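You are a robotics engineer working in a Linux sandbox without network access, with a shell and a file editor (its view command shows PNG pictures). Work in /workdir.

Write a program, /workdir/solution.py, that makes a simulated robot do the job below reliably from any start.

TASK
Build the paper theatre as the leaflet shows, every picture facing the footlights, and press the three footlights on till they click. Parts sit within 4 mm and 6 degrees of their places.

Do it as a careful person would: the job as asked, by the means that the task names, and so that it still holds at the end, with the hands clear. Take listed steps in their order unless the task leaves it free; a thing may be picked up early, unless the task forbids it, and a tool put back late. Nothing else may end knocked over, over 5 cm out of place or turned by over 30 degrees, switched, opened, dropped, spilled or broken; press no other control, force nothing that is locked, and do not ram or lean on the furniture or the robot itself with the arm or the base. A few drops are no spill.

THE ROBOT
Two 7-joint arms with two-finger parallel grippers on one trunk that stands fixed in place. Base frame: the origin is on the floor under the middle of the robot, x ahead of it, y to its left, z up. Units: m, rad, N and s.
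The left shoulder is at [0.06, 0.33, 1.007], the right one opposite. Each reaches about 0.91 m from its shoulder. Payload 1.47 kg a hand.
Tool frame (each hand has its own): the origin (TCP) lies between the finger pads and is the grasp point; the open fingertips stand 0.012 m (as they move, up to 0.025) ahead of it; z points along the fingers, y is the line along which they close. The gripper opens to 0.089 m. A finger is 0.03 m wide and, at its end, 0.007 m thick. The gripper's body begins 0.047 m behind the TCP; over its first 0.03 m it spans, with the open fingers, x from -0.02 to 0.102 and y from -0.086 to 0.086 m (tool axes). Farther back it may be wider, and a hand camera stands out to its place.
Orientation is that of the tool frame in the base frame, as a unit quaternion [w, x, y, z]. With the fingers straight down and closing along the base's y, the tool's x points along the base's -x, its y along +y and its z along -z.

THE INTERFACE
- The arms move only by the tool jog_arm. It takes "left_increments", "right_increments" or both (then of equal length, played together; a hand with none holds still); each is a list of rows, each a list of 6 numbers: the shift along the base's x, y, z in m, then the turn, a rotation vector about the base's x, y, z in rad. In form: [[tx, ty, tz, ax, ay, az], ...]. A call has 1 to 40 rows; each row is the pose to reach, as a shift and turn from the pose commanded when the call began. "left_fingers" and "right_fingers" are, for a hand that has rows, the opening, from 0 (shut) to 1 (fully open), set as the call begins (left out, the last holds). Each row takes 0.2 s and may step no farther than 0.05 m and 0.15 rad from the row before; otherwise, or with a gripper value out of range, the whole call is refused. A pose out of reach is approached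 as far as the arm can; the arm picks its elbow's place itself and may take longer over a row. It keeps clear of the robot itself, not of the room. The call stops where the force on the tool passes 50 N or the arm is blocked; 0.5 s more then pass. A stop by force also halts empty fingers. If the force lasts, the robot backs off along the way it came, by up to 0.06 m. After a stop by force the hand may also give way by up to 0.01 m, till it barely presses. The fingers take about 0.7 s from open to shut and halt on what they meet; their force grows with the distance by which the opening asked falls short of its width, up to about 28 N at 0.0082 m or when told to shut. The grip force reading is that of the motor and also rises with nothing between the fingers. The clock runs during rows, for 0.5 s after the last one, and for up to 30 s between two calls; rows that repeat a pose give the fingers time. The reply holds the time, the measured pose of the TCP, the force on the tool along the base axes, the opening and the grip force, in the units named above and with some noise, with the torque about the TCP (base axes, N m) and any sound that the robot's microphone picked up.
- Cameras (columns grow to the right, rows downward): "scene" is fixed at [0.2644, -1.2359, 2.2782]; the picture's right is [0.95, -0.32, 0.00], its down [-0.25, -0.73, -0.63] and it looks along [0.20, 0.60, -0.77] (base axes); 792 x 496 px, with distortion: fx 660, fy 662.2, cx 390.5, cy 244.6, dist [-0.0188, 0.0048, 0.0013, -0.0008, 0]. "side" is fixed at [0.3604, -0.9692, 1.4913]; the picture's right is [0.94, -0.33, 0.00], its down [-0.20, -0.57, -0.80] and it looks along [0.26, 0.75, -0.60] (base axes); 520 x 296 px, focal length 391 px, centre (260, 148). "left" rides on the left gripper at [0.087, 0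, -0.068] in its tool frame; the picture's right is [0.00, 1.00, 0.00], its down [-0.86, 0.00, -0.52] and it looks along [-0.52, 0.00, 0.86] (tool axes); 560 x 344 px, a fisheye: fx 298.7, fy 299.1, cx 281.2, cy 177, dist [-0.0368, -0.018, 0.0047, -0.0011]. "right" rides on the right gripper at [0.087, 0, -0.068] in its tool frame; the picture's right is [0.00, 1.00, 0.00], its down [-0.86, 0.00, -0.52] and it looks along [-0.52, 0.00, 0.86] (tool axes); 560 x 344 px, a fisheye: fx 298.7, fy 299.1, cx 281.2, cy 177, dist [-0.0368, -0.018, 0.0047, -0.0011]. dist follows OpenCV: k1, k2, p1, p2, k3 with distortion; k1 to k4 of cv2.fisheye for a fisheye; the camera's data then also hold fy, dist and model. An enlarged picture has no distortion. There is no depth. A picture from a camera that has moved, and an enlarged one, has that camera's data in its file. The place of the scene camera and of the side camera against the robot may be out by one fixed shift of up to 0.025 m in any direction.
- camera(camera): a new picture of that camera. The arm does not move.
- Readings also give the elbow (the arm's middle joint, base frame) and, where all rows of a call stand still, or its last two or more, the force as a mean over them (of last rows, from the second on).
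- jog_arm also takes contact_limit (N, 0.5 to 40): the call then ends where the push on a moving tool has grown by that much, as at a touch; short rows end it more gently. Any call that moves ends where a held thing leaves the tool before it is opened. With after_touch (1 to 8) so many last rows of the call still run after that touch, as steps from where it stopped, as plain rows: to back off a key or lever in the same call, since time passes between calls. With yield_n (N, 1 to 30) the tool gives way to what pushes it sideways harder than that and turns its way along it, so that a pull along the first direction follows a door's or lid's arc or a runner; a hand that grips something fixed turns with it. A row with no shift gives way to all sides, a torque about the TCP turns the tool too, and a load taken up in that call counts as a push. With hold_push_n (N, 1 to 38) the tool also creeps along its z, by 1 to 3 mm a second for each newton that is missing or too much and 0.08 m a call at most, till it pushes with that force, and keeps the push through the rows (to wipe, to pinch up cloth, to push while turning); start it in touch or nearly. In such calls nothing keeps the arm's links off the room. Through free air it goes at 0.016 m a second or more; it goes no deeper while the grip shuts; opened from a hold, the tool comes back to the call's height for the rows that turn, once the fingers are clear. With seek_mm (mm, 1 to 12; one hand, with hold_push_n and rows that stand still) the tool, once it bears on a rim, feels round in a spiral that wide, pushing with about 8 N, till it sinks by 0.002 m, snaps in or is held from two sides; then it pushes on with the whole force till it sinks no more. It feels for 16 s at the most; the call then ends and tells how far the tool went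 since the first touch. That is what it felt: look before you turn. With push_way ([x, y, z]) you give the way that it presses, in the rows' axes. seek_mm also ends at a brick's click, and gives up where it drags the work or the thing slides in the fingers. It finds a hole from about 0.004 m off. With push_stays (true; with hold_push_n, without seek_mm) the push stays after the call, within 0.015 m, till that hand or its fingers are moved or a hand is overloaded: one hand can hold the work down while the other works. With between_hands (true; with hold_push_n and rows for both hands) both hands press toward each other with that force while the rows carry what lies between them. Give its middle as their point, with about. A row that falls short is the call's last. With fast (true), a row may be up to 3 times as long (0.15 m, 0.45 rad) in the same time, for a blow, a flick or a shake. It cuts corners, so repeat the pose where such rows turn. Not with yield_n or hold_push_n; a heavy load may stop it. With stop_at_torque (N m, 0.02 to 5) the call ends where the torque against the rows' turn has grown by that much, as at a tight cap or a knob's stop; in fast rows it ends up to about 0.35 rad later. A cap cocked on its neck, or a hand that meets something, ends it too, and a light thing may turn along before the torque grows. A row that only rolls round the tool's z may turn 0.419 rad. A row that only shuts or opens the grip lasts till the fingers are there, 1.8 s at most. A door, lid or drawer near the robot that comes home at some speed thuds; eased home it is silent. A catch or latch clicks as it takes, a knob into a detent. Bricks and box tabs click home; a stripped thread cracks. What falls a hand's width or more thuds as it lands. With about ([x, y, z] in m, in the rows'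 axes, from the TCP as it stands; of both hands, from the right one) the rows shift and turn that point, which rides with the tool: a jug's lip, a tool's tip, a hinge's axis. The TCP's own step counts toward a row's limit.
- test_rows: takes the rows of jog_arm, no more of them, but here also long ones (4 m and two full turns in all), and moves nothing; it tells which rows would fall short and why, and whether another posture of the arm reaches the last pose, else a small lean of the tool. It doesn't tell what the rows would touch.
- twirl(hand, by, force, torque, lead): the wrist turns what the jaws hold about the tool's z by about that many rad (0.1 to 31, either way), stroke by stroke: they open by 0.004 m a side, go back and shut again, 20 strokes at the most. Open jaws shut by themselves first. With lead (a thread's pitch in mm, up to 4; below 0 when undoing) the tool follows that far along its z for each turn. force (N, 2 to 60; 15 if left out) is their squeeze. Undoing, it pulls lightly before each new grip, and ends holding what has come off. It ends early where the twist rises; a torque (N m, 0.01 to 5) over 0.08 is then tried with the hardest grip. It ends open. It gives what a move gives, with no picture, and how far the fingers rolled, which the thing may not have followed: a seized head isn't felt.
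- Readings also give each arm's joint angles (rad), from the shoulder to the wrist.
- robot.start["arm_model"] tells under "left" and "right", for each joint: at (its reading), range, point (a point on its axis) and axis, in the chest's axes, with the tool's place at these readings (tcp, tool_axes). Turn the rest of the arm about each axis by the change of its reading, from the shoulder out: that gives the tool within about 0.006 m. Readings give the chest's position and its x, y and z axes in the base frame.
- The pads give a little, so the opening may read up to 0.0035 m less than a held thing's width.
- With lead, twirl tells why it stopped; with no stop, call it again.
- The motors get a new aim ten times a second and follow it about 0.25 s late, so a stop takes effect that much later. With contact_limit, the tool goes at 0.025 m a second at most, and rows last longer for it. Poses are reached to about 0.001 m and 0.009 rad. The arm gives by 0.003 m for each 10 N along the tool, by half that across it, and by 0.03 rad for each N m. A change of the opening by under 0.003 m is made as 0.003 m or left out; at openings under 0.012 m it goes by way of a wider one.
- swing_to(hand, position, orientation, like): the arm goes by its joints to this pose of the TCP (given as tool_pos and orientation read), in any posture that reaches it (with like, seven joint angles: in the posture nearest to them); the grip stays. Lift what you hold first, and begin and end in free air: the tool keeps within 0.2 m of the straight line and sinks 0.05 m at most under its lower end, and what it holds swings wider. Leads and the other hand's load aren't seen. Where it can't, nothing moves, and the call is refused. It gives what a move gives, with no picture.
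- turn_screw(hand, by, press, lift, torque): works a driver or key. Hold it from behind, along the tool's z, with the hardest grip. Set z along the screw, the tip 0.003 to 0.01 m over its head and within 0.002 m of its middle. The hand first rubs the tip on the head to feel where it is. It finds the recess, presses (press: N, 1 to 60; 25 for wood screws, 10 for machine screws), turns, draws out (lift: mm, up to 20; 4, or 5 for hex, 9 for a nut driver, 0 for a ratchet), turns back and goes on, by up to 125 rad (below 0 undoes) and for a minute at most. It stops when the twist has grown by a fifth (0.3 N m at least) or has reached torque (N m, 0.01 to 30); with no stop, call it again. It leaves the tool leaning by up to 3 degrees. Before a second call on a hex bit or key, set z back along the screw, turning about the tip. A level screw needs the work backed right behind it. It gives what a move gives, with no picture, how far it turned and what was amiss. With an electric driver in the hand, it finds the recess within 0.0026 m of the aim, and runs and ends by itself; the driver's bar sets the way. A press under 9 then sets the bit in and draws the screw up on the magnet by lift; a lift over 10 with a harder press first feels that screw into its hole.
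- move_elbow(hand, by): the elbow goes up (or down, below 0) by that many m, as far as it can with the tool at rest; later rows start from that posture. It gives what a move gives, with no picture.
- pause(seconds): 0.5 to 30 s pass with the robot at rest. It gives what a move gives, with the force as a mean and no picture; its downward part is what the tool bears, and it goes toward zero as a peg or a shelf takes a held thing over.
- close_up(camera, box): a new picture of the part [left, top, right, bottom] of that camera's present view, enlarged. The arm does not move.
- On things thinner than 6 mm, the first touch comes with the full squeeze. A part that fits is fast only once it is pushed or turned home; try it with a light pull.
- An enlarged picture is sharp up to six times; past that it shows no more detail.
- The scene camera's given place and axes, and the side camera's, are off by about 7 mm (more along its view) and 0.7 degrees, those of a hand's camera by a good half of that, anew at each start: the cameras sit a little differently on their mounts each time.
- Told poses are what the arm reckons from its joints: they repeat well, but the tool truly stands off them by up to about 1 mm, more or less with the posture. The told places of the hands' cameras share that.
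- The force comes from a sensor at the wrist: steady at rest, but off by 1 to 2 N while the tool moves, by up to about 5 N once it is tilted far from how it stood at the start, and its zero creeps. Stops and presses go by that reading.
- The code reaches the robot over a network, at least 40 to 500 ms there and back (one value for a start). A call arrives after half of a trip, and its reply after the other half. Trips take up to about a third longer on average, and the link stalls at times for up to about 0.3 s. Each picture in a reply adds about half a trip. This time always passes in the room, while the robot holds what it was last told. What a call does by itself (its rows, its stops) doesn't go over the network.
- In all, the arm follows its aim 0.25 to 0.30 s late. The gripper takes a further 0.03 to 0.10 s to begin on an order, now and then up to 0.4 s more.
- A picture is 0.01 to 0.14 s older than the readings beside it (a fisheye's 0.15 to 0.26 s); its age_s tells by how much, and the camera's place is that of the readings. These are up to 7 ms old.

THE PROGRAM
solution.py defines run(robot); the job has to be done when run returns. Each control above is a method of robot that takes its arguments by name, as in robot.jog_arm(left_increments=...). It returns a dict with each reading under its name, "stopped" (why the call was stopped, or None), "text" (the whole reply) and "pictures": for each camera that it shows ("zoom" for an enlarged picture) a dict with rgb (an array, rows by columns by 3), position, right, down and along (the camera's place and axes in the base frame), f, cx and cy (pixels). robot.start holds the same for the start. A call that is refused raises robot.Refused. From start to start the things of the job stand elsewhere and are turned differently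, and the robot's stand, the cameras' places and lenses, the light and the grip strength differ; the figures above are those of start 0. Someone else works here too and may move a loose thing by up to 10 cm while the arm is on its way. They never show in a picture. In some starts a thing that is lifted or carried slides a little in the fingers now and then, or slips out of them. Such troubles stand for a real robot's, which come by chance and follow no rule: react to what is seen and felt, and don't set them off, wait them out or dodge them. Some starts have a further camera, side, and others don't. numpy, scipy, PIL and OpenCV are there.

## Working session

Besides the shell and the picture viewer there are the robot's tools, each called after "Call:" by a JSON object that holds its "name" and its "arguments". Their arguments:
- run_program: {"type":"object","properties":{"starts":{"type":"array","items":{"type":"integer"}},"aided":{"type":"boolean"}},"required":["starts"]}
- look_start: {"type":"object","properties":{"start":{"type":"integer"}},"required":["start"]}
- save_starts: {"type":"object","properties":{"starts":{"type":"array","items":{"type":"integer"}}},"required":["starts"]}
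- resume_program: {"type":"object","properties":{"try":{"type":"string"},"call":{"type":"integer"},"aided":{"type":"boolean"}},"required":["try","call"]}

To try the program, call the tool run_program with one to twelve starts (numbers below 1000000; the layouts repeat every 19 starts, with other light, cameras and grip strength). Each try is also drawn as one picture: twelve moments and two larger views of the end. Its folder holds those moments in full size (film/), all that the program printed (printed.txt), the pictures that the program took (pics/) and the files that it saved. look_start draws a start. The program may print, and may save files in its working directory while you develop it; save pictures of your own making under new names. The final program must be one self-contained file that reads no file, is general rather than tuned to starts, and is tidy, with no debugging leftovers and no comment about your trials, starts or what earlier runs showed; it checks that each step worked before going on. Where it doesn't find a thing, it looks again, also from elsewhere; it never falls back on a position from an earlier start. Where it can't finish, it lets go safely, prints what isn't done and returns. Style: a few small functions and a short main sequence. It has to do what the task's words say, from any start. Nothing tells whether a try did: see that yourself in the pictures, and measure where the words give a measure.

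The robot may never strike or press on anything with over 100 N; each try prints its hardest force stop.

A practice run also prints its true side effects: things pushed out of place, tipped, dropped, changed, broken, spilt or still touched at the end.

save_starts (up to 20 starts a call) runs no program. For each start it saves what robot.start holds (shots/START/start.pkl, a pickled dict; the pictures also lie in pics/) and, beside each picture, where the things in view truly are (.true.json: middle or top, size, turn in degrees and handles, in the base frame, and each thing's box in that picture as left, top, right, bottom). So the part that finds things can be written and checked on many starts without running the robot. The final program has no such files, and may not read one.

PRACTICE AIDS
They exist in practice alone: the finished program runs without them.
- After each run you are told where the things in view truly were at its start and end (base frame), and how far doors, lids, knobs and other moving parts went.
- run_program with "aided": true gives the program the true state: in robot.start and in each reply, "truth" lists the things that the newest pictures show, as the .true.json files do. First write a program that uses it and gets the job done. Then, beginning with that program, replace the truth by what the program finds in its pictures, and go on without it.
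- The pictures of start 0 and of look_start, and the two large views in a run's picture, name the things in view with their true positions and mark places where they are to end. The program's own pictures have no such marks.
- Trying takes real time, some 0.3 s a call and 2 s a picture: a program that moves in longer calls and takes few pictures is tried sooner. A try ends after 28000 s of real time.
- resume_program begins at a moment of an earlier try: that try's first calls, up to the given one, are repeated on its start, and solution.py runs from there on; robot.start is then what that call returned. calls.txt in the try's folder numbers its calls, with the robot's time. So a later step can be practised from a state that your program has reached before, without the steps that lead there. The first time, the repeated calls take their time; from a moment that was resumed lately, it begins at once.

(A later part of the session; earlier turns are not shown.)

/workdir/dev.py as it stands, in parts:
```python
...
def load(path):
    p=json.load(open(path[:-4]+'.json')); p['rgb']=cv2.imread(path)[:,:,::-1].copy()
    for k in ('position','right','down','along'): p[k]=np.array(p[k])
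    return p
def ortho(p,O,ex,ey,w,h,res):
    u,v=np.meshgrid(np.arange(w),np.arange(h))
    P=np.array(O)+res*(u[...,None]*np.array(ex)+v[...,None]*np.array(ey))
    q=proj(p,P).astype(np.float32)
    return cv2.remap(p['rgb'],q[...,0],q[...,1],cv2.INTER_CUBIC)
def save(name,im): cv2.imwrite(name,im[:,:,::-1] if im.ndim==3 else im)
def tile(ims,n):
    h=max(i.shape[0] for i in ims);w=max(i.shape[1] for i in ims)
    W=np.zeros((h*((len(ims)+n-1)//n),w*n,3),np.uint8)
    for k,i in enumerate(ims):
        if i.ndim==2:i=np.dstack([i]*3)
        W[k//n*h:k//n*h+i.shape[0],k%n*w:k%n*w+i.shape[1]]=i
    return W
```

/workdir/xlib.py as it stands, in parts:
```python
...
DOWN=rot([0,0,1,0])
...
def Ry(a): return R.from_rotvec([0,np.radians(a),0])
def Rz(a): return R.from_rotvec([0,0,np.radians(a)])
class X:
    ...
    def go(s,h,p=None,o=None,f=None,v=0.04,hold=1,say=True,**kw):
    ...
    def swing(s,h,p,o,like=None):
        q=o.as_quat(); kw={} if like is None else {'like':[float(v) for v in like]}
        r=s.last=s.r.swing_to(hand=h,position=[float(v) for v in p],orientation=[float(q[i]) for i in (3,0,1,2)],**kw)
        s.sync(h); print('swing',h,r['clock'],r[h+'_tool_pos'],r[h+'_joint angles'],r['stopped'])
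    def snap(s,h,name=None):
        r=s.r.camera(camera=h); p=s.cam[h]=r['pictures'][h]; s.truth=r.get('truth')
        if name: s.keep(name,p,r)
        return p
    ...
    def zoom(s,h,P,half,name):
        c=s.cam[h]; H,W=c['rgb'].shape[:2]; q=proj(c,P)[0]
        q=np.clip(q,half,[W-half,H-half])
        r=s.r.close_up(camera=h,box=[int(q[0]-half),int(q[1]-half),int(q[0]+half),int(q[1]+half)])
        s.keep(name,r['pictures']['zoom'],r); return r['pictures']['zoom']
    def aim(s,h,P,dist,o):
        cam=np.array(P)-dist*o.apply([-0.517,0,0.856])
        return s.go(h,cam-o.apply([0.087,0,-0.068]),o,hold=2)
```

```bash
cd /workdir; grep -v "^\[{" runs/004_start11/printed.txt | cut -c1-260; cat >> dev.py <<'E'
def pk(run,name):
    import glob
    return pickle.load(open(glob.glob(f'/workdir/runs/{run:03d}_*/{name}.pkl')[0],'rb'))
E
python3 -c "
from dev import *
save('v/a.png',tile([pk(4,n)['rgb'][::s,::s] for n,s in (('stz',1),('slot',1),('pin2',-1),('slot2',-1),('lamp',-1),('rackz',-1))],3))
"
```

```text
left t 2.0 [0.4  0.35 1.05] err [-0.3  0.3 -0.4] [-0.1  0.   0. ] F [-0.1, -0.3, 0.0] [0.03, -0.01, 0.0] w 0.0887 0.1 q [0.504, -0.534, -0.44, 2.248, -0.222, 1.389, -2.979] None
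right t 5.2 [ 0.45 -0.15  1.02] err [-0.6 -0.1 -1. ] [-0.2  0.2 -9.8] F [0.2, 0.0, 0.1] [0.0, 0.04, -0.01] w 0.0887 0.1 q [2.819, -1.831, -0.583, 1.909, -1.517, 2.583, -3.061] None
right t 6.0 [ 0.5799 -0.046   0.8669] err [-130.5 -103.9  152.7] [ 26.7  22.4 -97.3] F [0.1, 0.1, 0.1] [-0.01, 0.01, -0.01] w 0.0887 0.0 q [2.819, -1.827, -0.585, 1.909, -1.517, 2.583, -3.06] None
 0]]
right t 8.5 [ 0.45 -0.15  1.02] err [-2.2  0.5 -0.2] [ 0.1  0.1 -9.5] F [-0.2, 0.0, 0.1] [0.01, -0.03, -0.02] w 0.0887 0.1 q [2.904, -1.88, -0.497, 1.911, -1.58, 2.669, -3.061] None
right t 11.9 [ 0.47  -0.046  0.83 ] err [-1.4  0.2 -0.6] [ 4.3  0.2 -8.7] F [0.0, -0.1, 0.0] [0.02, 0.07, 0.02] w 0.0887 0.0 q [2.499, -1.691, -1.398, 2.328, -1.983, 1.801, -1.391] None
right t 14.4 [ 0.4  -0.31  0.87] err [-1.7  0.  -0.1] [ 5.7  0.1 -7.7] F [0.1, 0.2, 0.0] [-0.02, 0.1, 0.01] w 0.0887 0.1 q [1.1, -1.642, -1.337, 3.018, -1.857, 1.33, -1.96] None
right t 15.6 [ 0.41 -0.31  0.83] err [-2.2 -0.7 -0.6] [ 5.6  0.1 -7.7] F [0.0, 0.3, 0.1] [-0.03, 0.1, 0.01] w 0.0887 0.0 q [1.119, -1.592, -1.557, 2.997, -2.077, 1.26, -1.925] None
```

View /workdir/v/a.png

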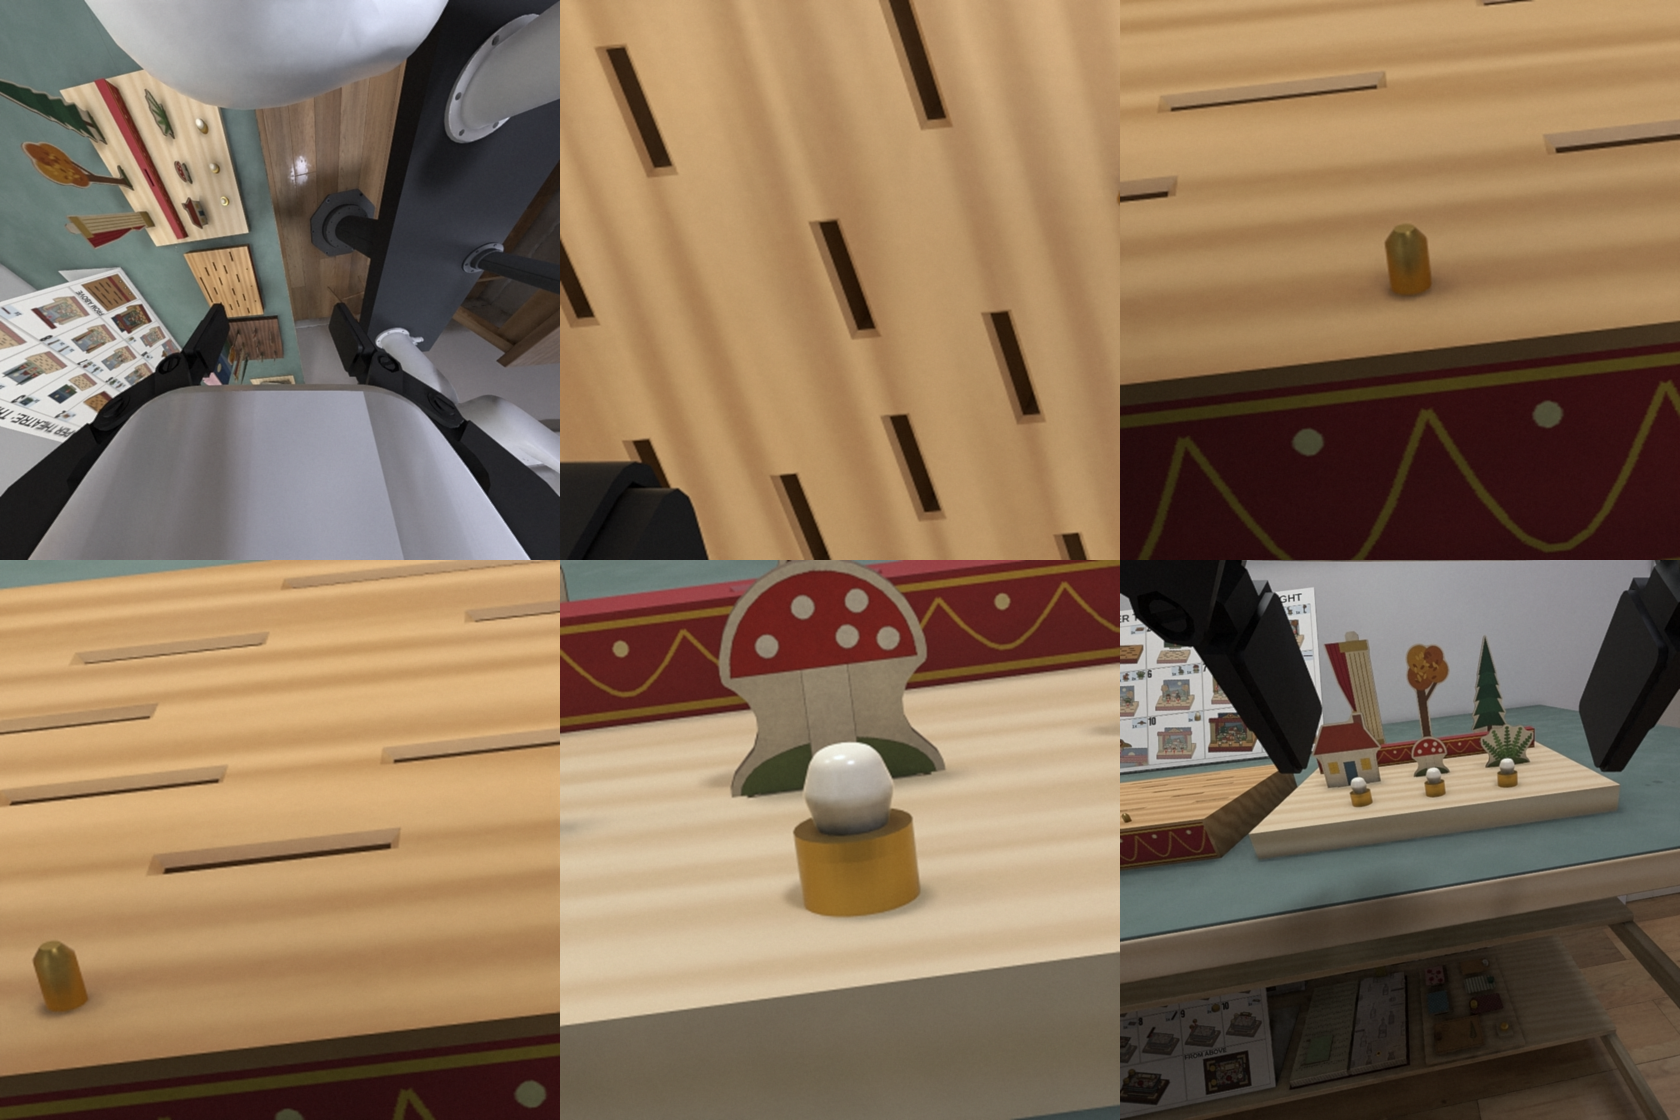

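```bash
cd /workdir; cat >> xlib.py <<'E'
class Kin:
    def __init__(s,st,h):
        m=st['arm_model'][h]; c=np.array(st['chest position'])
        s.at=np.array(m['at']); s.lim=np.array(m['range']); s.pt=np.array(m['point'])+c
        s.ax=np.array(m['axis']); s.ax/=np.linalg.norm(s.ax,axis=1)[:,None]
        s.tcp=np.array(m['tcp'])+c; s.R=R.from_matrix(np.array(m['tool_axes']).T).as_matrix()
        s.K=np.array([[[0,-a[2],a[1]],[a[2],0,-a[0]],[-a[1],a[0],0]] for a in s.ax]); s.K2=s.K@s.K
        s.sg=-1 if h=='left' else 1
    def fk(s,q):
        d=np.asarray(q)-s.at; M=np.eye(3); t=np.zeros(3); P=[];A=[]
        Rs=np.eye(3)+np.sin(d)[:,None,None]*s.K+(1-np.cos(d))[:,None,None]*s.K2
        for i in range(7):
            p=M@s.pt[i]+t; P.append(p); A.append(M@s.ax[i]); M=M@Rs[i]; t=p-M@s.pt[i]
        p=M@s.tcp+t; P=np.array(P);A=np.array(A)
        return p,M@s.R,np.r_[np.cross(A,p-P).T,A.T],P
    def ik(s,p,o,q=None):
        p=np.array(p); Rm=o.as_matrix(); best=None
        w=p-0.247*Rm[:,2]-s.pt[0]; az=np.arctan2(w[1],w[0])
        for q0 in ([q] if q is not None else [np.array([s.sg*az,0.3,0,1.5,0,1.2,a]) for a in (-2,0,2)]):
            q=np.array(q0,float)
            for it in range(100):
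                c,M,J,_=s.fk(q); e=np.r_[p-c,0.3*R.from_matrix(Rm@M.T).as_rotvec()]; J=J*np.array([1,1,1,.3,.3,.3])[:,None]
                if np.linalg.norm(e)<1e-5: break
                dq=J.T@np.linalg.solve(J@J.T+(1e-5+0.1*e@e)*np.eye(6),e); dq*=min(1,0.3/abs(dq).max())
                q=np.clip(q+dq,s.lim[:,0]+0.1,s.lim[:,1]-0.1)
            cost=np.linalg.norm(e)*1000+abs(q[2])+0.3*abs(q[4])
            if best is None or cost<best[0]: best=cost,q,np.linalg.norm(e)
        return best[1],best[2]
E
python3 -c "
from xlib import *
st=pickle.load(open('shots/11/start.pkl','rb'))
np.set_printoptions(precision=3,suppress=True)
for h in ('left','right'):
    k=Kin(st,h); print(st[h+'_joint angles'])
    for q in (np.zeros(7),[0,1,0,2,0,1,0],[0,-1,0,1,0,1,0]):
        p,M,J,P=k.fk(q); print(q,p,M.T,P,J[3:].T,sep='\n') if h=='right' else None
k=Kin(st,'right')
print(k.fk([2.499, -1.691, -1.398, 2.328, -1.983, 1.801, -1.391])[0])
for s in range(19):
    st=pickle.load(open(f'shots/{s}/start.pkl','rb')); print(s,st['left_joint angles'],st['right_joint angles'])
"
```

```text
[0.689, -0.204, -0.234, 2.173, -0.051, 1.168, -2.662]
[1.456, -0.33, -0.888, 2.093, -0.267, 1.271, -2.47]
[0. 0. 0. 0. 0. 0. 0.]
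[-0.041 -0.33   1.889]
[[-1. -0.  0.]
 [ 0. -1.  0.]
 [ 0.  0.  1.]]
[[ 0.06  -0.33   1.007]
 [ 0.06  -0.33   1.007]
 [ 0.06  -0.33   1.3  ]
 [ 0.112 -0.33   1.3  ]
 [ 0.035 -0.33   1.642]
 [ 0.035 -0.33   1.642]
 [-0.041 -0.33   1.739]]
[[ 0.  0.  1.]
 [-0.  1.  0.]
 [-0.  0.  1.]
 [-0.  1.  0.]
 [ 0. -0.  1.]
 [-0.  1. -0.]
 [ 0.  0.  1.]]
[0, 1, 0, 2, 0, 1, 0]
[ 0.323 -0.33   0.574]
[[ 0.654  0.    -0.757]
 [ 0.    -1.     0.   ]
 [-0.757 -0.    -0.654]]
[[ 0.06  -0.33   1.007]
 [ 0.06  -0.33   1.007]
 [ 0.307 -0.33   1.165]
 [ 0.335 -0.33   1.121]
 [ 0.46  -0.33   0.793]
 [ 0.46  -0.33   0.793]
 [ 0.436 -0.33   0.672]]
[[ 0.     0.     1.   ]
 [-0.     1.     0.   ]
 [ 0.841  0.     0.54 ]
 [-0.     1.    -0.   ]
 [ 0.141 -0.    -0.99 ]
 [-0.     1.    -0.   ]
 [-0.757 -0.    -0.654]]
[0, -1, 0, 1, 0, 1, 0]
[-0.069 -0.33   1.749]
[[-0.54  -0.     0.842]
 [ 0.    -1.    -0.   ]
 [ 0.842  0.     0.54 ]]
[[ 0.06  -0.33   1.007]
 [ 0.06  -0.33   1.007]
 [-0.187 -0.33   1.165]
 [-0.158 -0.33   1.209]
 [-0.236 -0.33   1.552]
 [-0.236 -0.33   1.552]
 [-0.195 -0.33   1.668]]
[[ 0.     0.     1.   ]
 [-0.     1.     0.   ]
 [-0.841 -0.     0.54 ]
 [-0.     1.     0.   ]
 [ 0.    -0.     1.   ]
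 [-0.     1.     0.   ]
 [ 0.842  0.     0.54 ]]
[ 0.468 -0.046  0.83 ]
0 [0.726, -0.199, -0.244, 1.988, -0.051, 1.347, -2.646] [-0.461, -0.291, -0.393, 2.03, -0.112, 1.384, 2.328]
1 [0.7, -0.227, -0.236, 2.009, -0.054, 1.356, -2.66] [1.346, -0.569, -1.15, 2.149, -0.538, 1.292, -2.717]
2 [0.656, -0.201, 0.021, 1.899, 0.005, 1.442, -2.466] [-1.066, -0.49, 0.747, 2.018, 0.326, 1.503, 2.737]
3 [-0.557, -0.265, -0.021, 2.012, -0.005, 1.395, 2.566] [1.316, -0.724, -0.714, 2.094, -0.45, 1.628, -2.429]
4 [0.473, -0.086, 0.042, 2.077, 0.003, 1.15, -2.63] [-0.592, -0.278, -0.328, 1.953, -0.089, 1.454, 2.244]
5 [0.677, -0.264, -0.253, 2.211, -0.07, 1.189, -2.683] [1.393, -0.559, -0.789, 2.046, -0.387, 1.515, -2.433]
6 [-0.962, -0.265, 0.131, 1.969, 0.035, 1.436, 2.302] [0.747, -0.131, -0.23, 1.955, -0.031, 1.314, -2.615]
7 [-0.714, -0.257, -0.056, 2.183, -0.016, 1.215, 2.381] [-0.086, 0.161, -0.7, 1.679, 0.106, 1.34, 2.339]
8 [0.698, -0.166, -0.22, 2.135, -0.038, 1.171, -2.646] [1.477, -0.695, -1.04, 2.133, -0.592, 1.436, -2.491]
9 [1.197, -0.351, -0.764, 2.03, -0.246, 1.377, -2.627] [1.45, -0.367, -0.881, 2.096, -0.291, 1.297, -2.459]
10 [0.426, 0.056, 0.204, 1.827, -0.012, 1.258, -2.508] [-1.171, -0.607, 0.759, 2.187, 0.408, 1.433, 2.574]
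11 [0.689, -0.204, -0.234, 2.173, -0.051, 1.168, -2.662] [1.456, -0.33, -0.888, 2.093, -0.267, 1.271, -2.47]
12 [0.841, -0.194, -0.342, 1.967, -0.066, 1.358, -2.621] [-0.972, -0.267, 0.131, 2.126, 0.037, 1.281, 2.286]
13 [0.595, -0.117, 0.126, 1.796, 0.014, 1.463, -2.424] [-1.066, -0.375, 0.789, 2.023, 0.271, 1.398, 2.786]
14 [0.695, -0.232, -0.239, 2.082, -0.058, 1.285, -2.662] [1.703, -0.712, -1.012, 1.927, -0.588, 1.632, -2.36]
15 [-0.55, 0.131, -0.119, 1.747, 0.017, 1.265, 2.468] [1.339, -0.688, -0.731, 2.075, -0.438, 1.609, -2.428]
16 [1.063, -0.389, -0.384, 2.058, -0.145, 1.45, -2.417] [1.349, -0.634, -0.768, 2.121, -0.424, 1.511, -2.428]
17 [1.068, -0.428, -0.396, 2.075, -0.161, 1.466, -2.419] [1.871, -0.543, -1.513, 1.916, -0.565, 1.306, -2.613]
18 [0.696, -0.185, -0.225, 2.11, -0.042, 1.211, -2.651] [1.508, -0.597, -0.92, 1.941, -0.464, 1.588, -2.47]
```

```bash
cd /workdir; cat >> xlib.py <<'E'
def _sw(s,h,p,o):
    q,e=Kin(s.r.start,h).ik(p,o); print('ik',np.round(q,2),round(e,4)); s.swing(h,p,o,q)
X.sw=_sw
def campose(P,dist,o):
    return np.array(P)-dist*o.apply([-0.517,0,0.856])-o.apply([0.087,0,-0.068])
E
cat > e.py <<'E'
def run(robot):
    x=X(robot)
    S=np.array([0.619,-0.046,0.77])
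    x.go('left',[0.45,0.3,1.05],Rz(60)*DOWN)
    k=0
    for psi,tilt,d in ((-30,20,0.26),(-90,31,0.26),(-150,20,0.26),(-150,31,0.2),(-90,10,0.2)):
        x.aim('right',S,d,Rz(psi)*Ry(tilt)*DOWN)
        x.snap('right',f'st{k}')
        for j,(dx,dy) in enumerate(((0.04,0.055),(0.04,-0.055),(-0.04,0.055),(-0.04,-0.055))):
            x.zoom('right',S+Rz(-4).apply([dx,dy,0]),int(0.07/d*299),f'st{k}{j}')
        k+=1
    x.go('right',[0.45,-0.3,1.05],Rz(-90)*DOWN)
    x.go('left',[0.45,0.2,1.05],Rz(-90+360-90)*DOWN)
    x.go('left',[0.45,0.2,1.05],Rz(-90)*DOWN)
    o=Rz(-90)*Ry(121)*DOWN
    G=np.array([0.45,0.2,1.08])
    x.sw('right',campose(G,0.35,o),o)
    x.go('right',hold=2)
    x.snap('right','g')
    x.zoom('right',G+[0,0,0.07],130,'g_open')
    x.go('left',f=0.034,hold=6)
    x.zoom('right',G,55,'g_shut')
    x.go('left',[0.45,0.2,1.05],Rz(180)*DOWN,hold=3)
    x.zoom('right',G+[0,0,0.07],130,'g_side')
    x.zoom('right',G,55,'g_side2')
    x.go('left',[0.45,0.2,1.05],Rz(90)*DOWN,hold=3)
    x.zoom('right',G+[0,0,0.03],85,'g_cam')
    x.snap('left','l_shut')
    x.zoom('left',x.pos['left'],90,'l_shutz')
E
cat xlib.py e.py > solution.py
```

```text
(no output)
```

Call:
{"name": "run_program", "arguments": {"starts": [11], "aided": true}}

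```text
start 11: the program crashed; ended at 28 s after 35 calls; force stops 0; side effects: none; picture: runs/005_start11/film.png
truly, at the start (base frame, m): theatre stage middle [0.619, -0.046, 0.758], turned -94.0 degrees; night sky backdrop middle [0.726, 0.226, 0.814], turned -94.0 degrees; pine cut-out middle [0.673, 0.305, 0.81], turned -94.0 degrees; pine cut-out middle [0.725, -0.399, 0.81], turned -92.0 degrees; cottage cut-out middle [0.606, -0.244, 0.782], turned -92.0 degrees; left oak cut-out middle [0.729, -0.331, 0.809], turned -92.0 degrees; right oak cut-out middle [0.661, 0.158, 0.809], turned -94.0 degrees; deer cut-out middle [0.603, 0.235, 0.785], turned -94.0 degrees; fern cut-out middle [0.608, 0.309, 0.77], turned -94.0 degrees; fern cut-out middle [0.6, -0.384, 0.77], turned -92.0 degrees; fox cut-out middle [0.598, 0.16, 0.774], turned -94.0 degrees; toadstool cut-out middle [0.603, -0.314, 0.769], turned -92.0 degrees; hare cut-out middle [0.554, 0.313, 0.773], turned -94.0 degrees; left curtain pillar middle [0.666, 0.228, 0.819], turned -94.0 degrees; right curtain pillar middle [0.733, -0.246, 0.819], turned -92.0 degrees; star crest middle [0.546, 0.209, 0.768], turned -94.0 degrees
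truly, at the end (base frame, m): theatre stage middle [0.619, -0.046, 0.758], turned -94.0 degrees; night sky backdrop middle [0.726, 0.226, 0.814], turned -94.0 degrees; pine cut-out middle [0.673, 0.305, 0.81], turned -94.0 degrees; pine cut-out middle [0.725, -0.399, 0.81], turned -92.0 degrees; cottage cut-out middle [0.606, -0.244, 0.782], turned -92.0 degrees; left oak cut-out middle [0.729, -0.331, 0.809], turned -92.0 degrees; right oak cut-out middle [0.661, 0.158, 0.809], turned -94.0 degrees; deer cut-out middle [0.603, 0.235, 0.785], turned -94.0 degrees; fern cut-out middle [0.608, 0.309, 0.77], turned -94.0 degrees; fern cut-out middle [0.6, -0.384, 0.77], turned -92.0 degrees; fox cut-out middle [0.598, 0.16, 0.774], turned -94.0 degrees; toadstool cut-out middle [0.603, -0.314, 0.769], turned -92.0 degrees; hare cut-out middle [0.554, 0.313, 0.773], turned -94.0 degrees; left curtain pillar middle [0.666, 0.228, 0.819], turned -94.0 degrees; right curtain pillar middle [0.733, -0.246, 0.819], turned -92.0 degrees; star crest middle [0.546, 0.209, 0.768], turned -94.0 degrees
03, -0.02] w 0.0887 0.0 q [0.656, 0.972, -0.74, 0.82, 0.81, 1.784, -2.463] None
right t 8.4 [ 0.619  -0.085   0.9269] err [-0.2 -0.7  0.2] [ 0.3 -0.1 -0. ] F [0.0, 0.0, 0.1] [-0.03, -0.03, 0.03] w 0.0887 0.2 q [0.972, 0.613, -0.946, 1.66, 1.107, 1.271, -1.892] None
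right t 11.8 [ 0.6118 -0.0502  0.9315] err [-0.3 -0.4  0.3] [-0.  -0.3 -0. ] F [0.0, 0.1, 0.1] [-0.02, 0.04, 0.02] w 0.0887 0.1 q [1.503, 0.738, -1.286, 1.813, 0.991, 0.908, -0.661] None
right t 13.8 [ 0.5851 -0.0655  0.8669] err [-0.2  0.1 -0.4] [ 0.2  0.2 -0.1] F [-0.1, 0.1, -0.2] [-0.01, 0.02, 0.03] w 0.0887 0.1 q [1.571, 0.658, -1.148, 2.1, 1.384, 0.515, -1.025] None
right t 17.2 [ 0.619  -0.0478  0.8745] err [-0.2 -0.8 -0.3] [-0.   0.2 -0.1] F [-0.1, 0.1, 0.1] [-0.02, -0.02, 0.0] w 0.0887 0.1 q [1.108, 0.815, -0.983, 1.508, 0.892, 1.208, -1.627] None
right t 20.4 [ 0.45 -0.3   1.05] err [ 0.1 -0.2 -0.1] [ 0.  0. -0.] F [0.0, 0.2, 0.0] [-0.02, 0.0, -0.02] w 0.0887 0.0 q [2.046, 0.567, -2.227, 2.086, 0.443, 1.442, -1.899] None
left t 24.6 [0.45 0.2  1.05] err [-0.4 -0.8  0.2] [-0.1  0.   0.1] F [-0.1, 0.1, -0.2] [-0.02, 0.0, 0.0] w 0.0887 0.1 q [0.25, -0.232, 0.066, 2.046, 0.017, 1.328, 0.309] None
left t 28.0 [0.45 0.2  1.05] err [ 0.   0.  -0.1] [-0.1 -0.2 -0.2] F [-0.2, 0.0, -0.1] [0.0, -0.02, 0.01] w 0.0887 0.1 q [0.08, -0.239, 0.213, 2.049, 0.052, 1.325, 1.843] None
ik [ 0.18  0.38 -0.09  2.37  1.9   2.06 -2.69] 0.0
Traceback (most recent call last):
  File "solution.py", line 102, in run
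    x.sw('right',campose(G,0.35,o),o)
    ~~~~^^^^^^^^^^^^^^^^^^^^^^^^^^^^^
  File "solution.py", line 82, in _sw
    q,e=Kin(s.r.start,h).ik(p,o); print('ik',np.round(q,2),round(e,4)); s.swing(h,p,o,q)
                                                                        ~~~~~~~^^^^^^^^^
  File "solution.py", line 36, in swing
    r=s.last=s.r.swing_to(hand=h,position=[float(v) for v in p],orientation=[float(q[i]) for i in (3,0,1,2)],**kw)
             ~~~~~~~~~~~~^^^^^^^^^^^^^^^^^^^^^^^^^^^^^^^^^^^^^^^^^^^^^^^^^^^^^^^^^^^^^^^^^^^^^^^^^^^^^^^^^^^^^^^^^
Refused: it found no way there; nothing moved
```

```bash
cd /workdir; cat runs/005_start11/printed.txt | cut -c1-260; 
python3 -c "
from dev import *
save('v/a.png',tile([pk(5,n)['rgb'][::s,::s] for n,s in (('g_open',1),('g_shut',1),('g_side',1),('g_side2',1),('g_cam',1),('l_shutz',1))],3))
"
```

```text
left t 2.6 [0.45 0.3  1.05] err [0.1 0.  0.4] [-0.1  0.1  0. ] F [0.0, 0.0, 0.0] [-0.01, 0.0, 0.0] w 0.0887 0.0 q [0.426, -0.312, -0.3, 2.103, -0.091, 1.339, -1.934] None
right t 4.9 [ 0.6262 -0.0502  0.9315] err [-0.1 -0.7 -0.6] [ 0.1  0.  -0. ] F [0.2, -0.1, 0.0] [0.02, -0.03, -0.02] w 0.0887 0.0 q [0.656, 0.972, -0.74, 0.82, 0.81, 1.784, -2.463] None
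right t 8.4 [ 0.619  -0.085   0.9269] err [-0.2 -0.7  0.2] [ 0.3 -0.1 -0. ] F [0.0, 0.0, 0.1] [-0.03, -0.03, 0.03] w 0.0887 0.2 q [0.972, 0.613, -0.946, 1.66, 1.107, 1.271, -1.892] None
right t 11.8 [ 0.6118 -0.0502  0.9315] err [-0.3 -0.4  0.3] [-0.  -0.3 -0. ] F [0.0, 0.1, 0.1] [-0.02, 0.04, 0.02] w 0.0887 0.1 q [1.503, 0.738, -1.286, 1.813, 0.991, 0.908, -0.661] None
right t 13.8 [ 0.5851 -0.0655  0.8669] err [-0.2  0.1 -0.4] [ 0.2  0.2 -0.1] F [-0.1, 0.1, -0.2] [-0.01, 0.02, 0.03] w 0.0887 0.1 q [1.571, 0.658, -1.148, 2.1, 1.384, 0.515, -1.025] None
right t 17.2 [ 0.619  -0.0478  0.8745] err [-0.2 -0.8 -0.3] [-0.   0.2 -0.1] F [-0.1, 0.1, 0.1] [-0.02, -0.02, 0.0] w 0.0887 0.1 q [1.108, 0.815, -0.983, 1.508, 0.892, 1.208, -1.627] None
right t 20.4 [ 0.45 -0.3   1.05] err [ 0.1 -0.2 -0.1] [ 0.  0. -0.] F [0.0, 0.2, 0.0] [-0.02, 0.0, -0.02] w 0.0887 0.0 q [2.046, 0.567, -2.227, 2.086, 0.443, 1.442, -1.899] None
left t 24.6 [0.45 0.2  1.05] err [-0.4 -0.8  0.2] [-0.1  0.   0.1] F [-0.1, 0.1, -0.2] [-0.02, 0.0, 0.0] w 0.0887 0.1 q [0.25, -0.232, 0.066, 2.046, 0.017, 1.328, 0.309] None
left t 28.0 [0.45 0.2  1.05] err [ 0.   0.  -0.1] [-0.1 -0.2 -0.2] F [-0.2, 0.0, -0.1] [0.0, -0.02, 0.01] w 0.0887 0.1 q [0.08, -0.239, 0.213, 2.049, 0.052, 1.325, 1.843] None
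ik [ 0.18  0.38 -0.09  2.37  1.9   2.06 -2.69] 0.0
Traceback (most recent call last):
  File "solution.py", line 102, in run
    x.sw('right',campose(G,0.35,o),o)
    ~~~~^^^^^^^^^^^^^^^^^^^^^^^^^^^^^
  File "solution.py", line 82, in _sw
    q,e=Kin(s.r.start,h).ik(p,o); print('ik',np.round(q,2),round(e,4)); s.swing(h,p,o,q)
                                                                        ~~~~~~~^^^^^^^^^
  File "solution.py", line 36, in swing
    r=s.last=s.r.swing_to(hand=h,position=[float(v) for v in p],orientation=[float(q[i]) for i in (3,0,1,2)],**kw)
             ~~~~~~~~~~~~^^^^^^^^^^^^^^^^^^^^^^^^^^^^^^^^^^^^^^^^^^^^^^^^^^^^^^^^^^^^^^^^^^^^^^^^^^^^^^^^^^^^^^^^^
Refused: it found no way there; nothing movedTraceback (most recent call last):
  File "<string>", line 3, in <module>
    save('v/a.png',tile([pk(5,n)['rgb'][::s,::s] for n,s in (('g_open',1),('g_shut',1),('g_side',1),('g_side2',1),('g_cam',1),('l_shutz',1))],3))
                         ~~^^^^^
  File "/workdir/dev.py", line 33, in pk
    return pickle.load(open(glob.glob(f'/workdir/runs/{run:03d}_*/{name}.pkl')[0],'rb'))
                            ~~~~~~~~~~~~~~~~~~~~~~~~~~~~~~~~~~~~~~~~~~~~~~~~~~^^^
IndexError: list index out of range
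```

View /workdir/v/a.png

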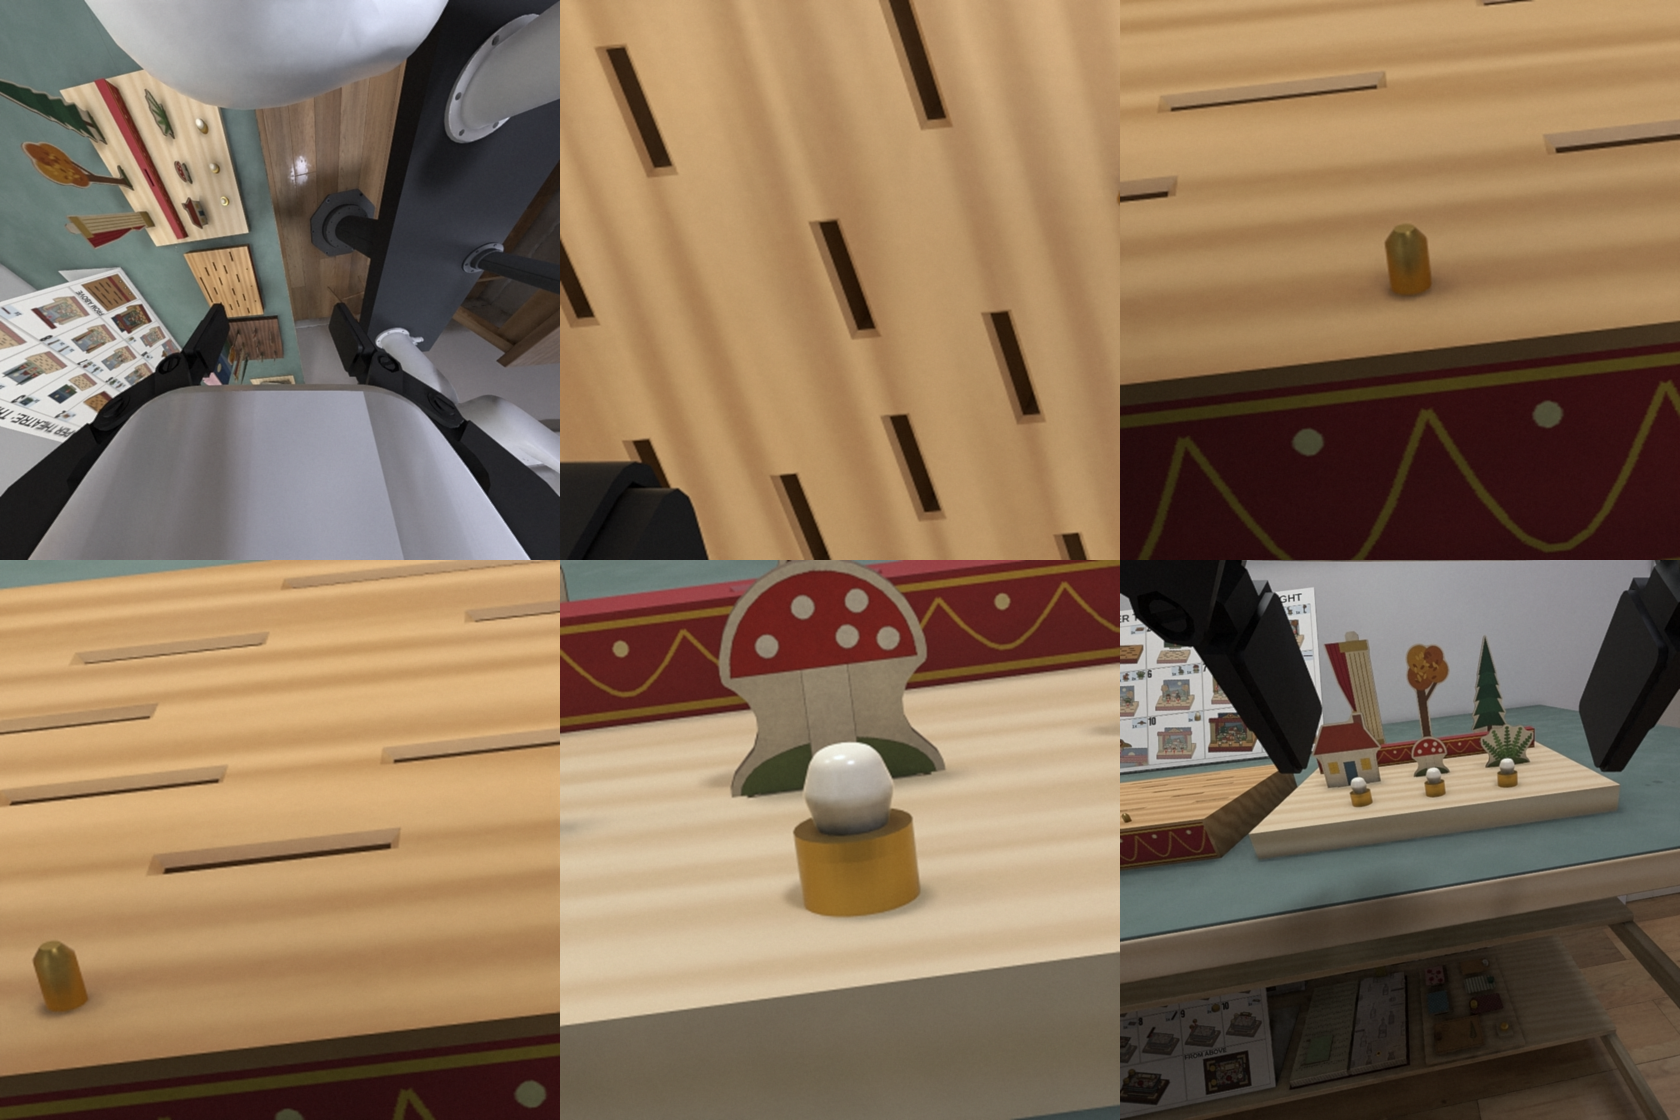

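```bash
cd /workdir; cat >> xlib.py <<'E'
import builtins
_log=None
def print(*a):
    global _log
    _log=_log or open('log.txt','w'); builtins.print(*a,file=_log,flush=True)
def frame(z,x):
    z=np.array(z,float);z/=np.linalg.norm(z);x=np.array(x,float);x-=z*(x@z);x/=np.linalg.norm(x)
    return R.from_matrix(np.c_[x,np.cross(z,x),z])
E
cat > e.py <<'E'
def run(robot):
    x=X(robot)
    x.go('left',[0.45,0.3,1.05],Rz(100)*DOWN)
    x.go('left',[0.55,0.2,1.05],Rz(-90)*DOWN)
    x.go('right',[0.45,-0.3,1.05],Rz(-120)*DOWN)
    o=frame([0.517,0.856,0],[1,0,0])
    G=np.array([0.55,0.2,1.08])
    x.go('right',campose(G,0.4,o),o,hold=2)
    x.snap('right','g')
    x.zoom('right',G+[0,0,0.07],110,'g_open')
    x.go('left',f=0.034,hold=6)
    x.zoom('right',G,50,'g_shut')
    x.go('left',None,Rz(180)*DOWN,hold=3)
    x.zoom('right',G+[0,0,0.07],110,'g_side')
    x.zoom('right',G+[0.04,0,0],55,'g_side2')
    x.go('left',None,Rz(90)*DOWN,hold=3)
    x.zoom('right',G+[0,0,0.03],75,'g_cam')
    x.snap('left','l_shut')
    x.zoom('left',x.pos['left'],90,'l_shutz')
E
cat xlib.py e.py > solution.py
```

```text
(no output)
```

Call:
{"name": "run_program", "arguments": {"starts": [11], "aided": true}}

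```text
start 11: the program ran to its end; ended at 29 s after 15 calls; force stops 0; side effects: none; picture: runs/006_start11/film.png
truly, at the start (base frame, m): theatre stage middle [0.619, -0.046, 0.758], turned -94.0 degrees; night sky backdrop middle [0.726, 0.226, 0.814], turned -94.0 degrees; pine cut-out middle [0.673, 0.305, 0.81], turned -94.0 degrees; pine cut-out middle [0.725, -0.399, 0.81], turned -92.0 degrees; cottage cut-out middle [0.606, -0.244, 0.782], turned -92.0 degrees; left oak cut-out middle [0.729, -0.331, 0.809], turned -92.0 degrees; right oak cut-out middle [0.661, 0.158, 0.809], turned -94.0 degrees; deer cut-out middle [0.603, 0.235, 0.785], turned -94.0 degrees; fern cut-out middle [0.608, 0.309, 0.77], turned -94.0 degrees; fern cut-out middle [0.6, -0.384, 0.77], turned -92.0 degrees; fox cut-out middle [0.598, 0.16, 0.774], turned -94.0 degrees; toadstool cut-out middle [0.603, -0.314, 0.769], turned -92.0 degrees; hare cut-out middle [0.554, 0.313, 0.773], turned -94.0 degrees; left curtain pillar middle [0.666, 0.228, 0.819], turned -94.0 degrees; right curtain pillar middle [0.733, -0.246, 0.819], turned -92.0 degrees; star crest middle [0.546, 0.209, 0.768], turned -94.0 degrees
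truly, at the end (base frame, m): theatre stage middle [0.619, -0.046, 0.758], turned -94.0 degrees; night sky backdrop middle [0.726, 0.226, 0.814], turned -94.0 degrees; pine cut-out middle [0.673, 0.305, 0.81], turned -94.0 degrees; pine cut-out middle [0.725, -0.399, 0.81], turned -92.0 degrees; cottage cut-out middle [0.606, -0.244, 0.782], turned -92.0 degrees; left oak cut-out middle [0.729, -0.331, 0.809], turned -92.0 degrees; right oak cut-out middle [0.661, 0.158, 0.809], turned -94.0 degrees; deer cut-out middle [0.603, 0.235, 0.785], turned -94.0 degrees; fern cut-out middle [0.608, 0.309, 0.77], turned -94.0 degrees; fern cut-out middle [0.6, -0.384, 0.77], turned -92.0 degrees; fox cut-out middle [0.598, 0.16, 0.774], turned -94.0 degrees; toadstool cut-out middle [0.603, -0.314, 0.769], turned -92.0 degrees; hare cut-out middle [0.554, 0.313, 0.773], turned -94.0 degrees; left curtain pillar middle [0.666, 0.228, 0.819], turned -94.0 degrees; right curtain pillar middle [0.733, -0.246, 0.819], turned -92.0 degrees; star crest middle [0.546, 0.209, 0.768], turned -94.0 degrees
```

```bash
cd /workdir; cat runs/006_start11/log.txt | cut -c1-260; 
python3 -c "
from dev import *
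save('v/a.png',tile([np.rot90(pk(6,n)['rgb'],s) for n,s in (('g_open',1),('g_shut',1),('g_side',1),('g_side2',1),('g_cam',1),('l_shutz',0))],3))
"
```

```text
left t 3.8 [0.45 0.3  1.05] err [-0.4  0.1  0.3] [-0.1 -0.2 -0. ] F [0.1, 0.0, 0.1] [-0.02, 0.02, 0.0] w 0.0887 0.0 q [0.337, -0.311, -0.223, 2.112, -0.07, 1.332, -1.258] None
left t 9.2 [0.55 0.2  1.05] err [-0.2 -0.7  0.1] [0.  0.  0.1] F [0.1, 0.0, -0.1] [-0.01, 0.03, 0.0] w 0.0887 0.0 q [0.255, 0.096, 0.005, 1.689, 0.0, 1.358, 1.834] None
right t 13.3 [ 0.45 -0.3   1.05] err [ 0.  -0.9  0.1] [ 0.1  0.1 -0.2] F [0.1, 0.2, 0.0] [-0.02, 0.01, -0.01] w 0.0887 0.1 q [0.86, -0.393, -0.656, 2.101, -0.239, 1.363, -0.75] None
right t 17.8 [ 0.5107 -0.0968  1.08  ] err [ 0.  -0.2 -0.1] [-0.2  0.1  0.1] F [0.0, -0.1, -0.3] [-0.03, 0.01, 0.11] w 0.0887 0.0 q [1.328, -0.531, -1.028, 2.498, 1.997, 0.651, -1.068] None
left t 20.6 [0.55 0.2  1.05] err [-0.2 -0.4  0. ] [ 0.  0. -0.] F [-0.1, -0.1, -0.4] [0.02, -0.01, 0.0] w 0.0027 0.0 q [0.255, 0.094, 0.005, 1.689, 0.0, 1.358, 1.833] None
left t 24.5 [0.55 0.2  1.05] err [-0.4  0.1 -0.4] [ 0.1 -0.  -0.1] F [0.0, 0.0, -0.1] [-0.02, 0.01, 0.0] w 0.0027 0.0 q [0.195, 0.094, 0.068, 1.691, -0.009, 1.358, 0.264] None
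left t 28.5 [0.55 0.2  1.05] err [-0.6 -0.1  0. ] [-0.  -0.2 -0.1] F [0.0, 0.1, 0.1] [-0.02, 0.02, 0.01] w 0.0027 0.0 q [0.136, 0.091, 0.131, 1.696, -0.012, 1.353, -1.304] None
```

View /workdir/v/a.png

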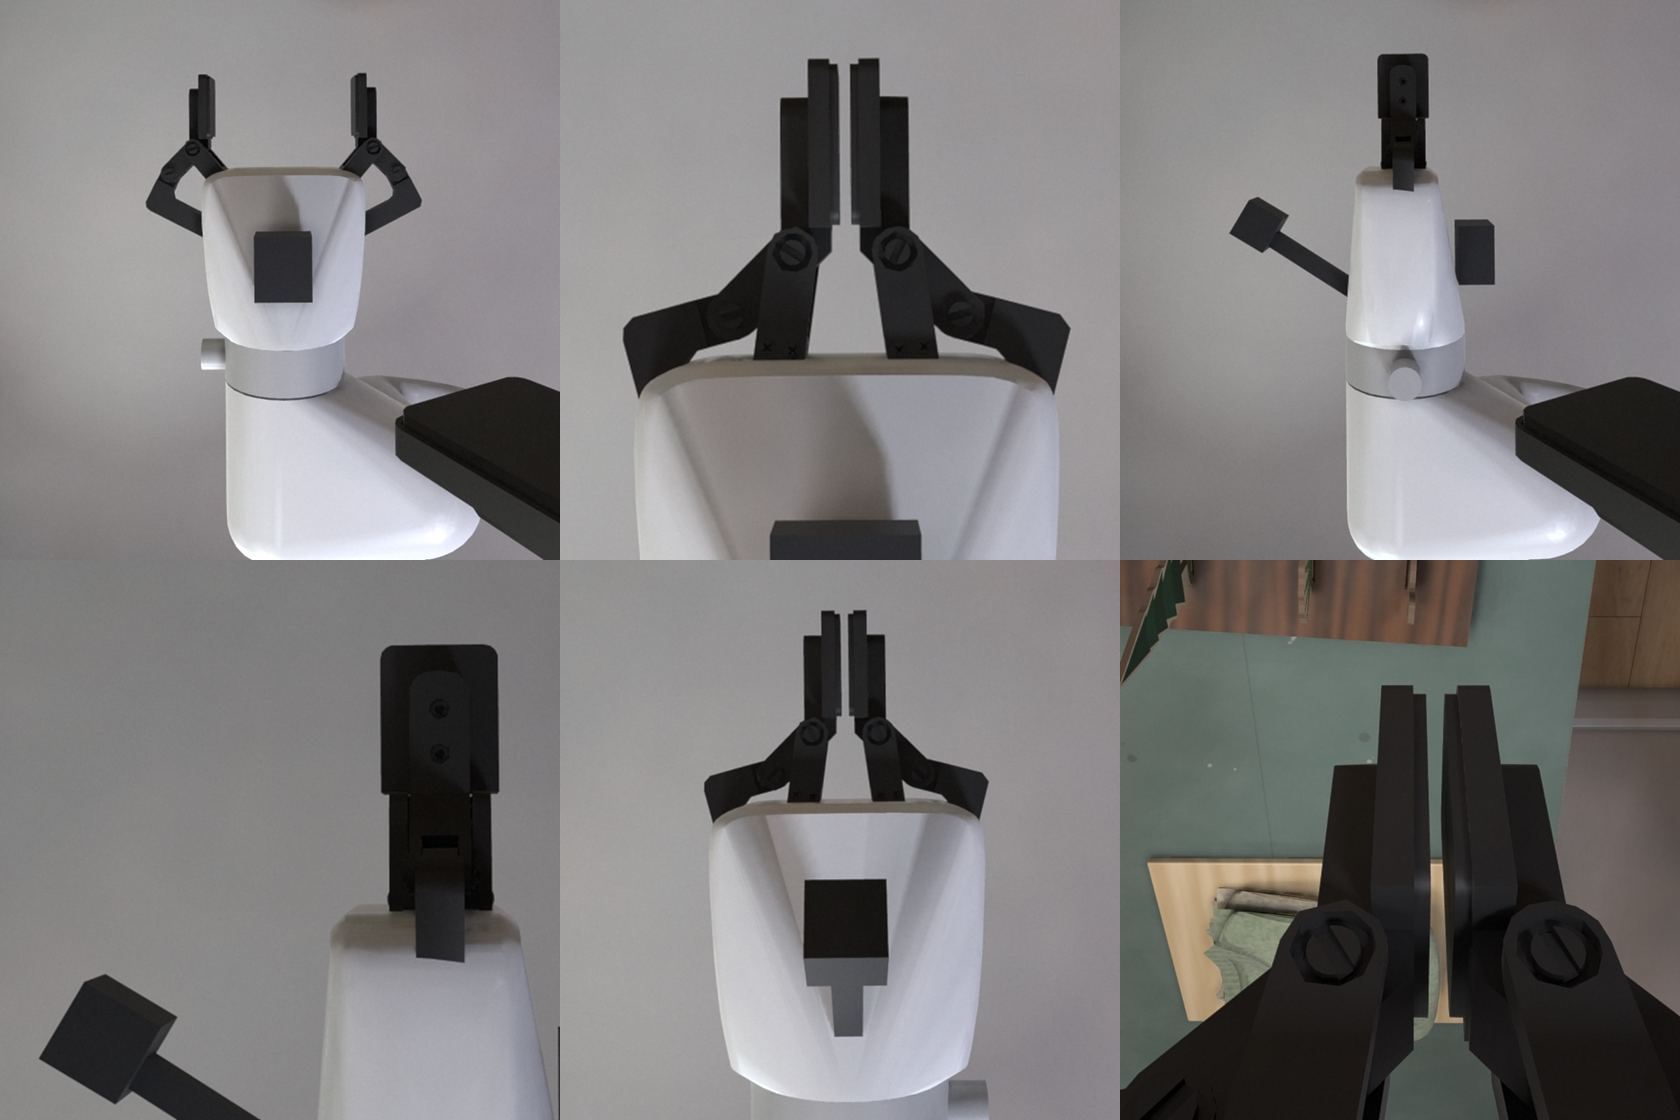

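```bash
cd /workdir; python3 -c "
from dev import *
from scipy import ndimage as N
a=np.radians(-94);eu=np.array([np.cos(a),np.sin(a),0]);ev=np.array([-np.sin(a),np.cos(a),0]);S=np.array([0.619,-0.046,0.77])
res=0.0002
for k in (1,3):
  W=np.zeros((920,1250,3),np.uint8)
  for j in range(4):
    p=pk(5,f'st{k}{j}'); im=ortho(p,S-0.125*eu+0.092*ev,eu,-ev,1250,920,res)
    m=N.binary_erosion(im.sum(2)>0,iterations=3); W[m]=im[m]
  if k==1: save('v/a.png',W)
  g=W[...,0].astype(float); m=g<0.5*np.median(g); L,n=N.label(m)
  for i in range(1,n+1):
    y,x=np.nonzero(L==i)
    if 500<len(x)<20000:
        r=cv2.minAreaRect(np.c_[x,y].astype(np.float32)); print(k,np.round([r[0][0]*0.2-125,92-r[0][1]*0.2,max(r[1])*0.2+0.1,min(r[1])*0.2+0.1],1),end='; ')
"
```

```text
1 [-3.2 66.7 90.5  3.3]; 1 [57.2 42.  25.   3.5]; 1 [-7.7 40.7 24.7  3.3]; 1 [-62.4  39.4  24.2   3.1]; 1 [69.7 16.2 25.5  3.9]; 1 [23.8 15.4 24.9  3.6]; 1 [-73.7  13.5  24.4   3.1]; 1 [58.3 -9.9 25.1  3.7]; 1 [-15.4 -11.4  24.6   3.4]; 1 [-61.4 -12.   24.5   3.2]; 1 [ 92.9 -35.3  25.1   3.6]; 1 [ 28.8 -36.5  24.9   3.6]; 1 [-38.9 -37.7  24.7   3.3]; 1 [-94.6 -38.7  24.5   3.2]; 3 [-4.1 68.6 89.9  3.3]; 3 [55.9 43.9 24.7  3.4]; 3 [-8.6 42.7 24.6  3.4]; 3 [-63.3  41.5  24.4   3.3]; 3 [68.4 18.4 24.6  3.2]; 3 [22.6 17.5 24.5  3.3]; 3 [-74.8  15.5  24.6   3.3]; 3 [57.  -7.7 24.6  3.3]; 3 [-16.7  -9.2  24.7   3.4]; 3 [-62.5 -10.1  24.7   3.4]; 3 [ 91.5 -33.   24.7   3.4]; 3 [ 27.7 -34.3  24.7   3.3]; 3 [-40.1 -35.6  24.8   3.4]; 3 [-95.9 -36.7  24.7   3.4]; 
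```

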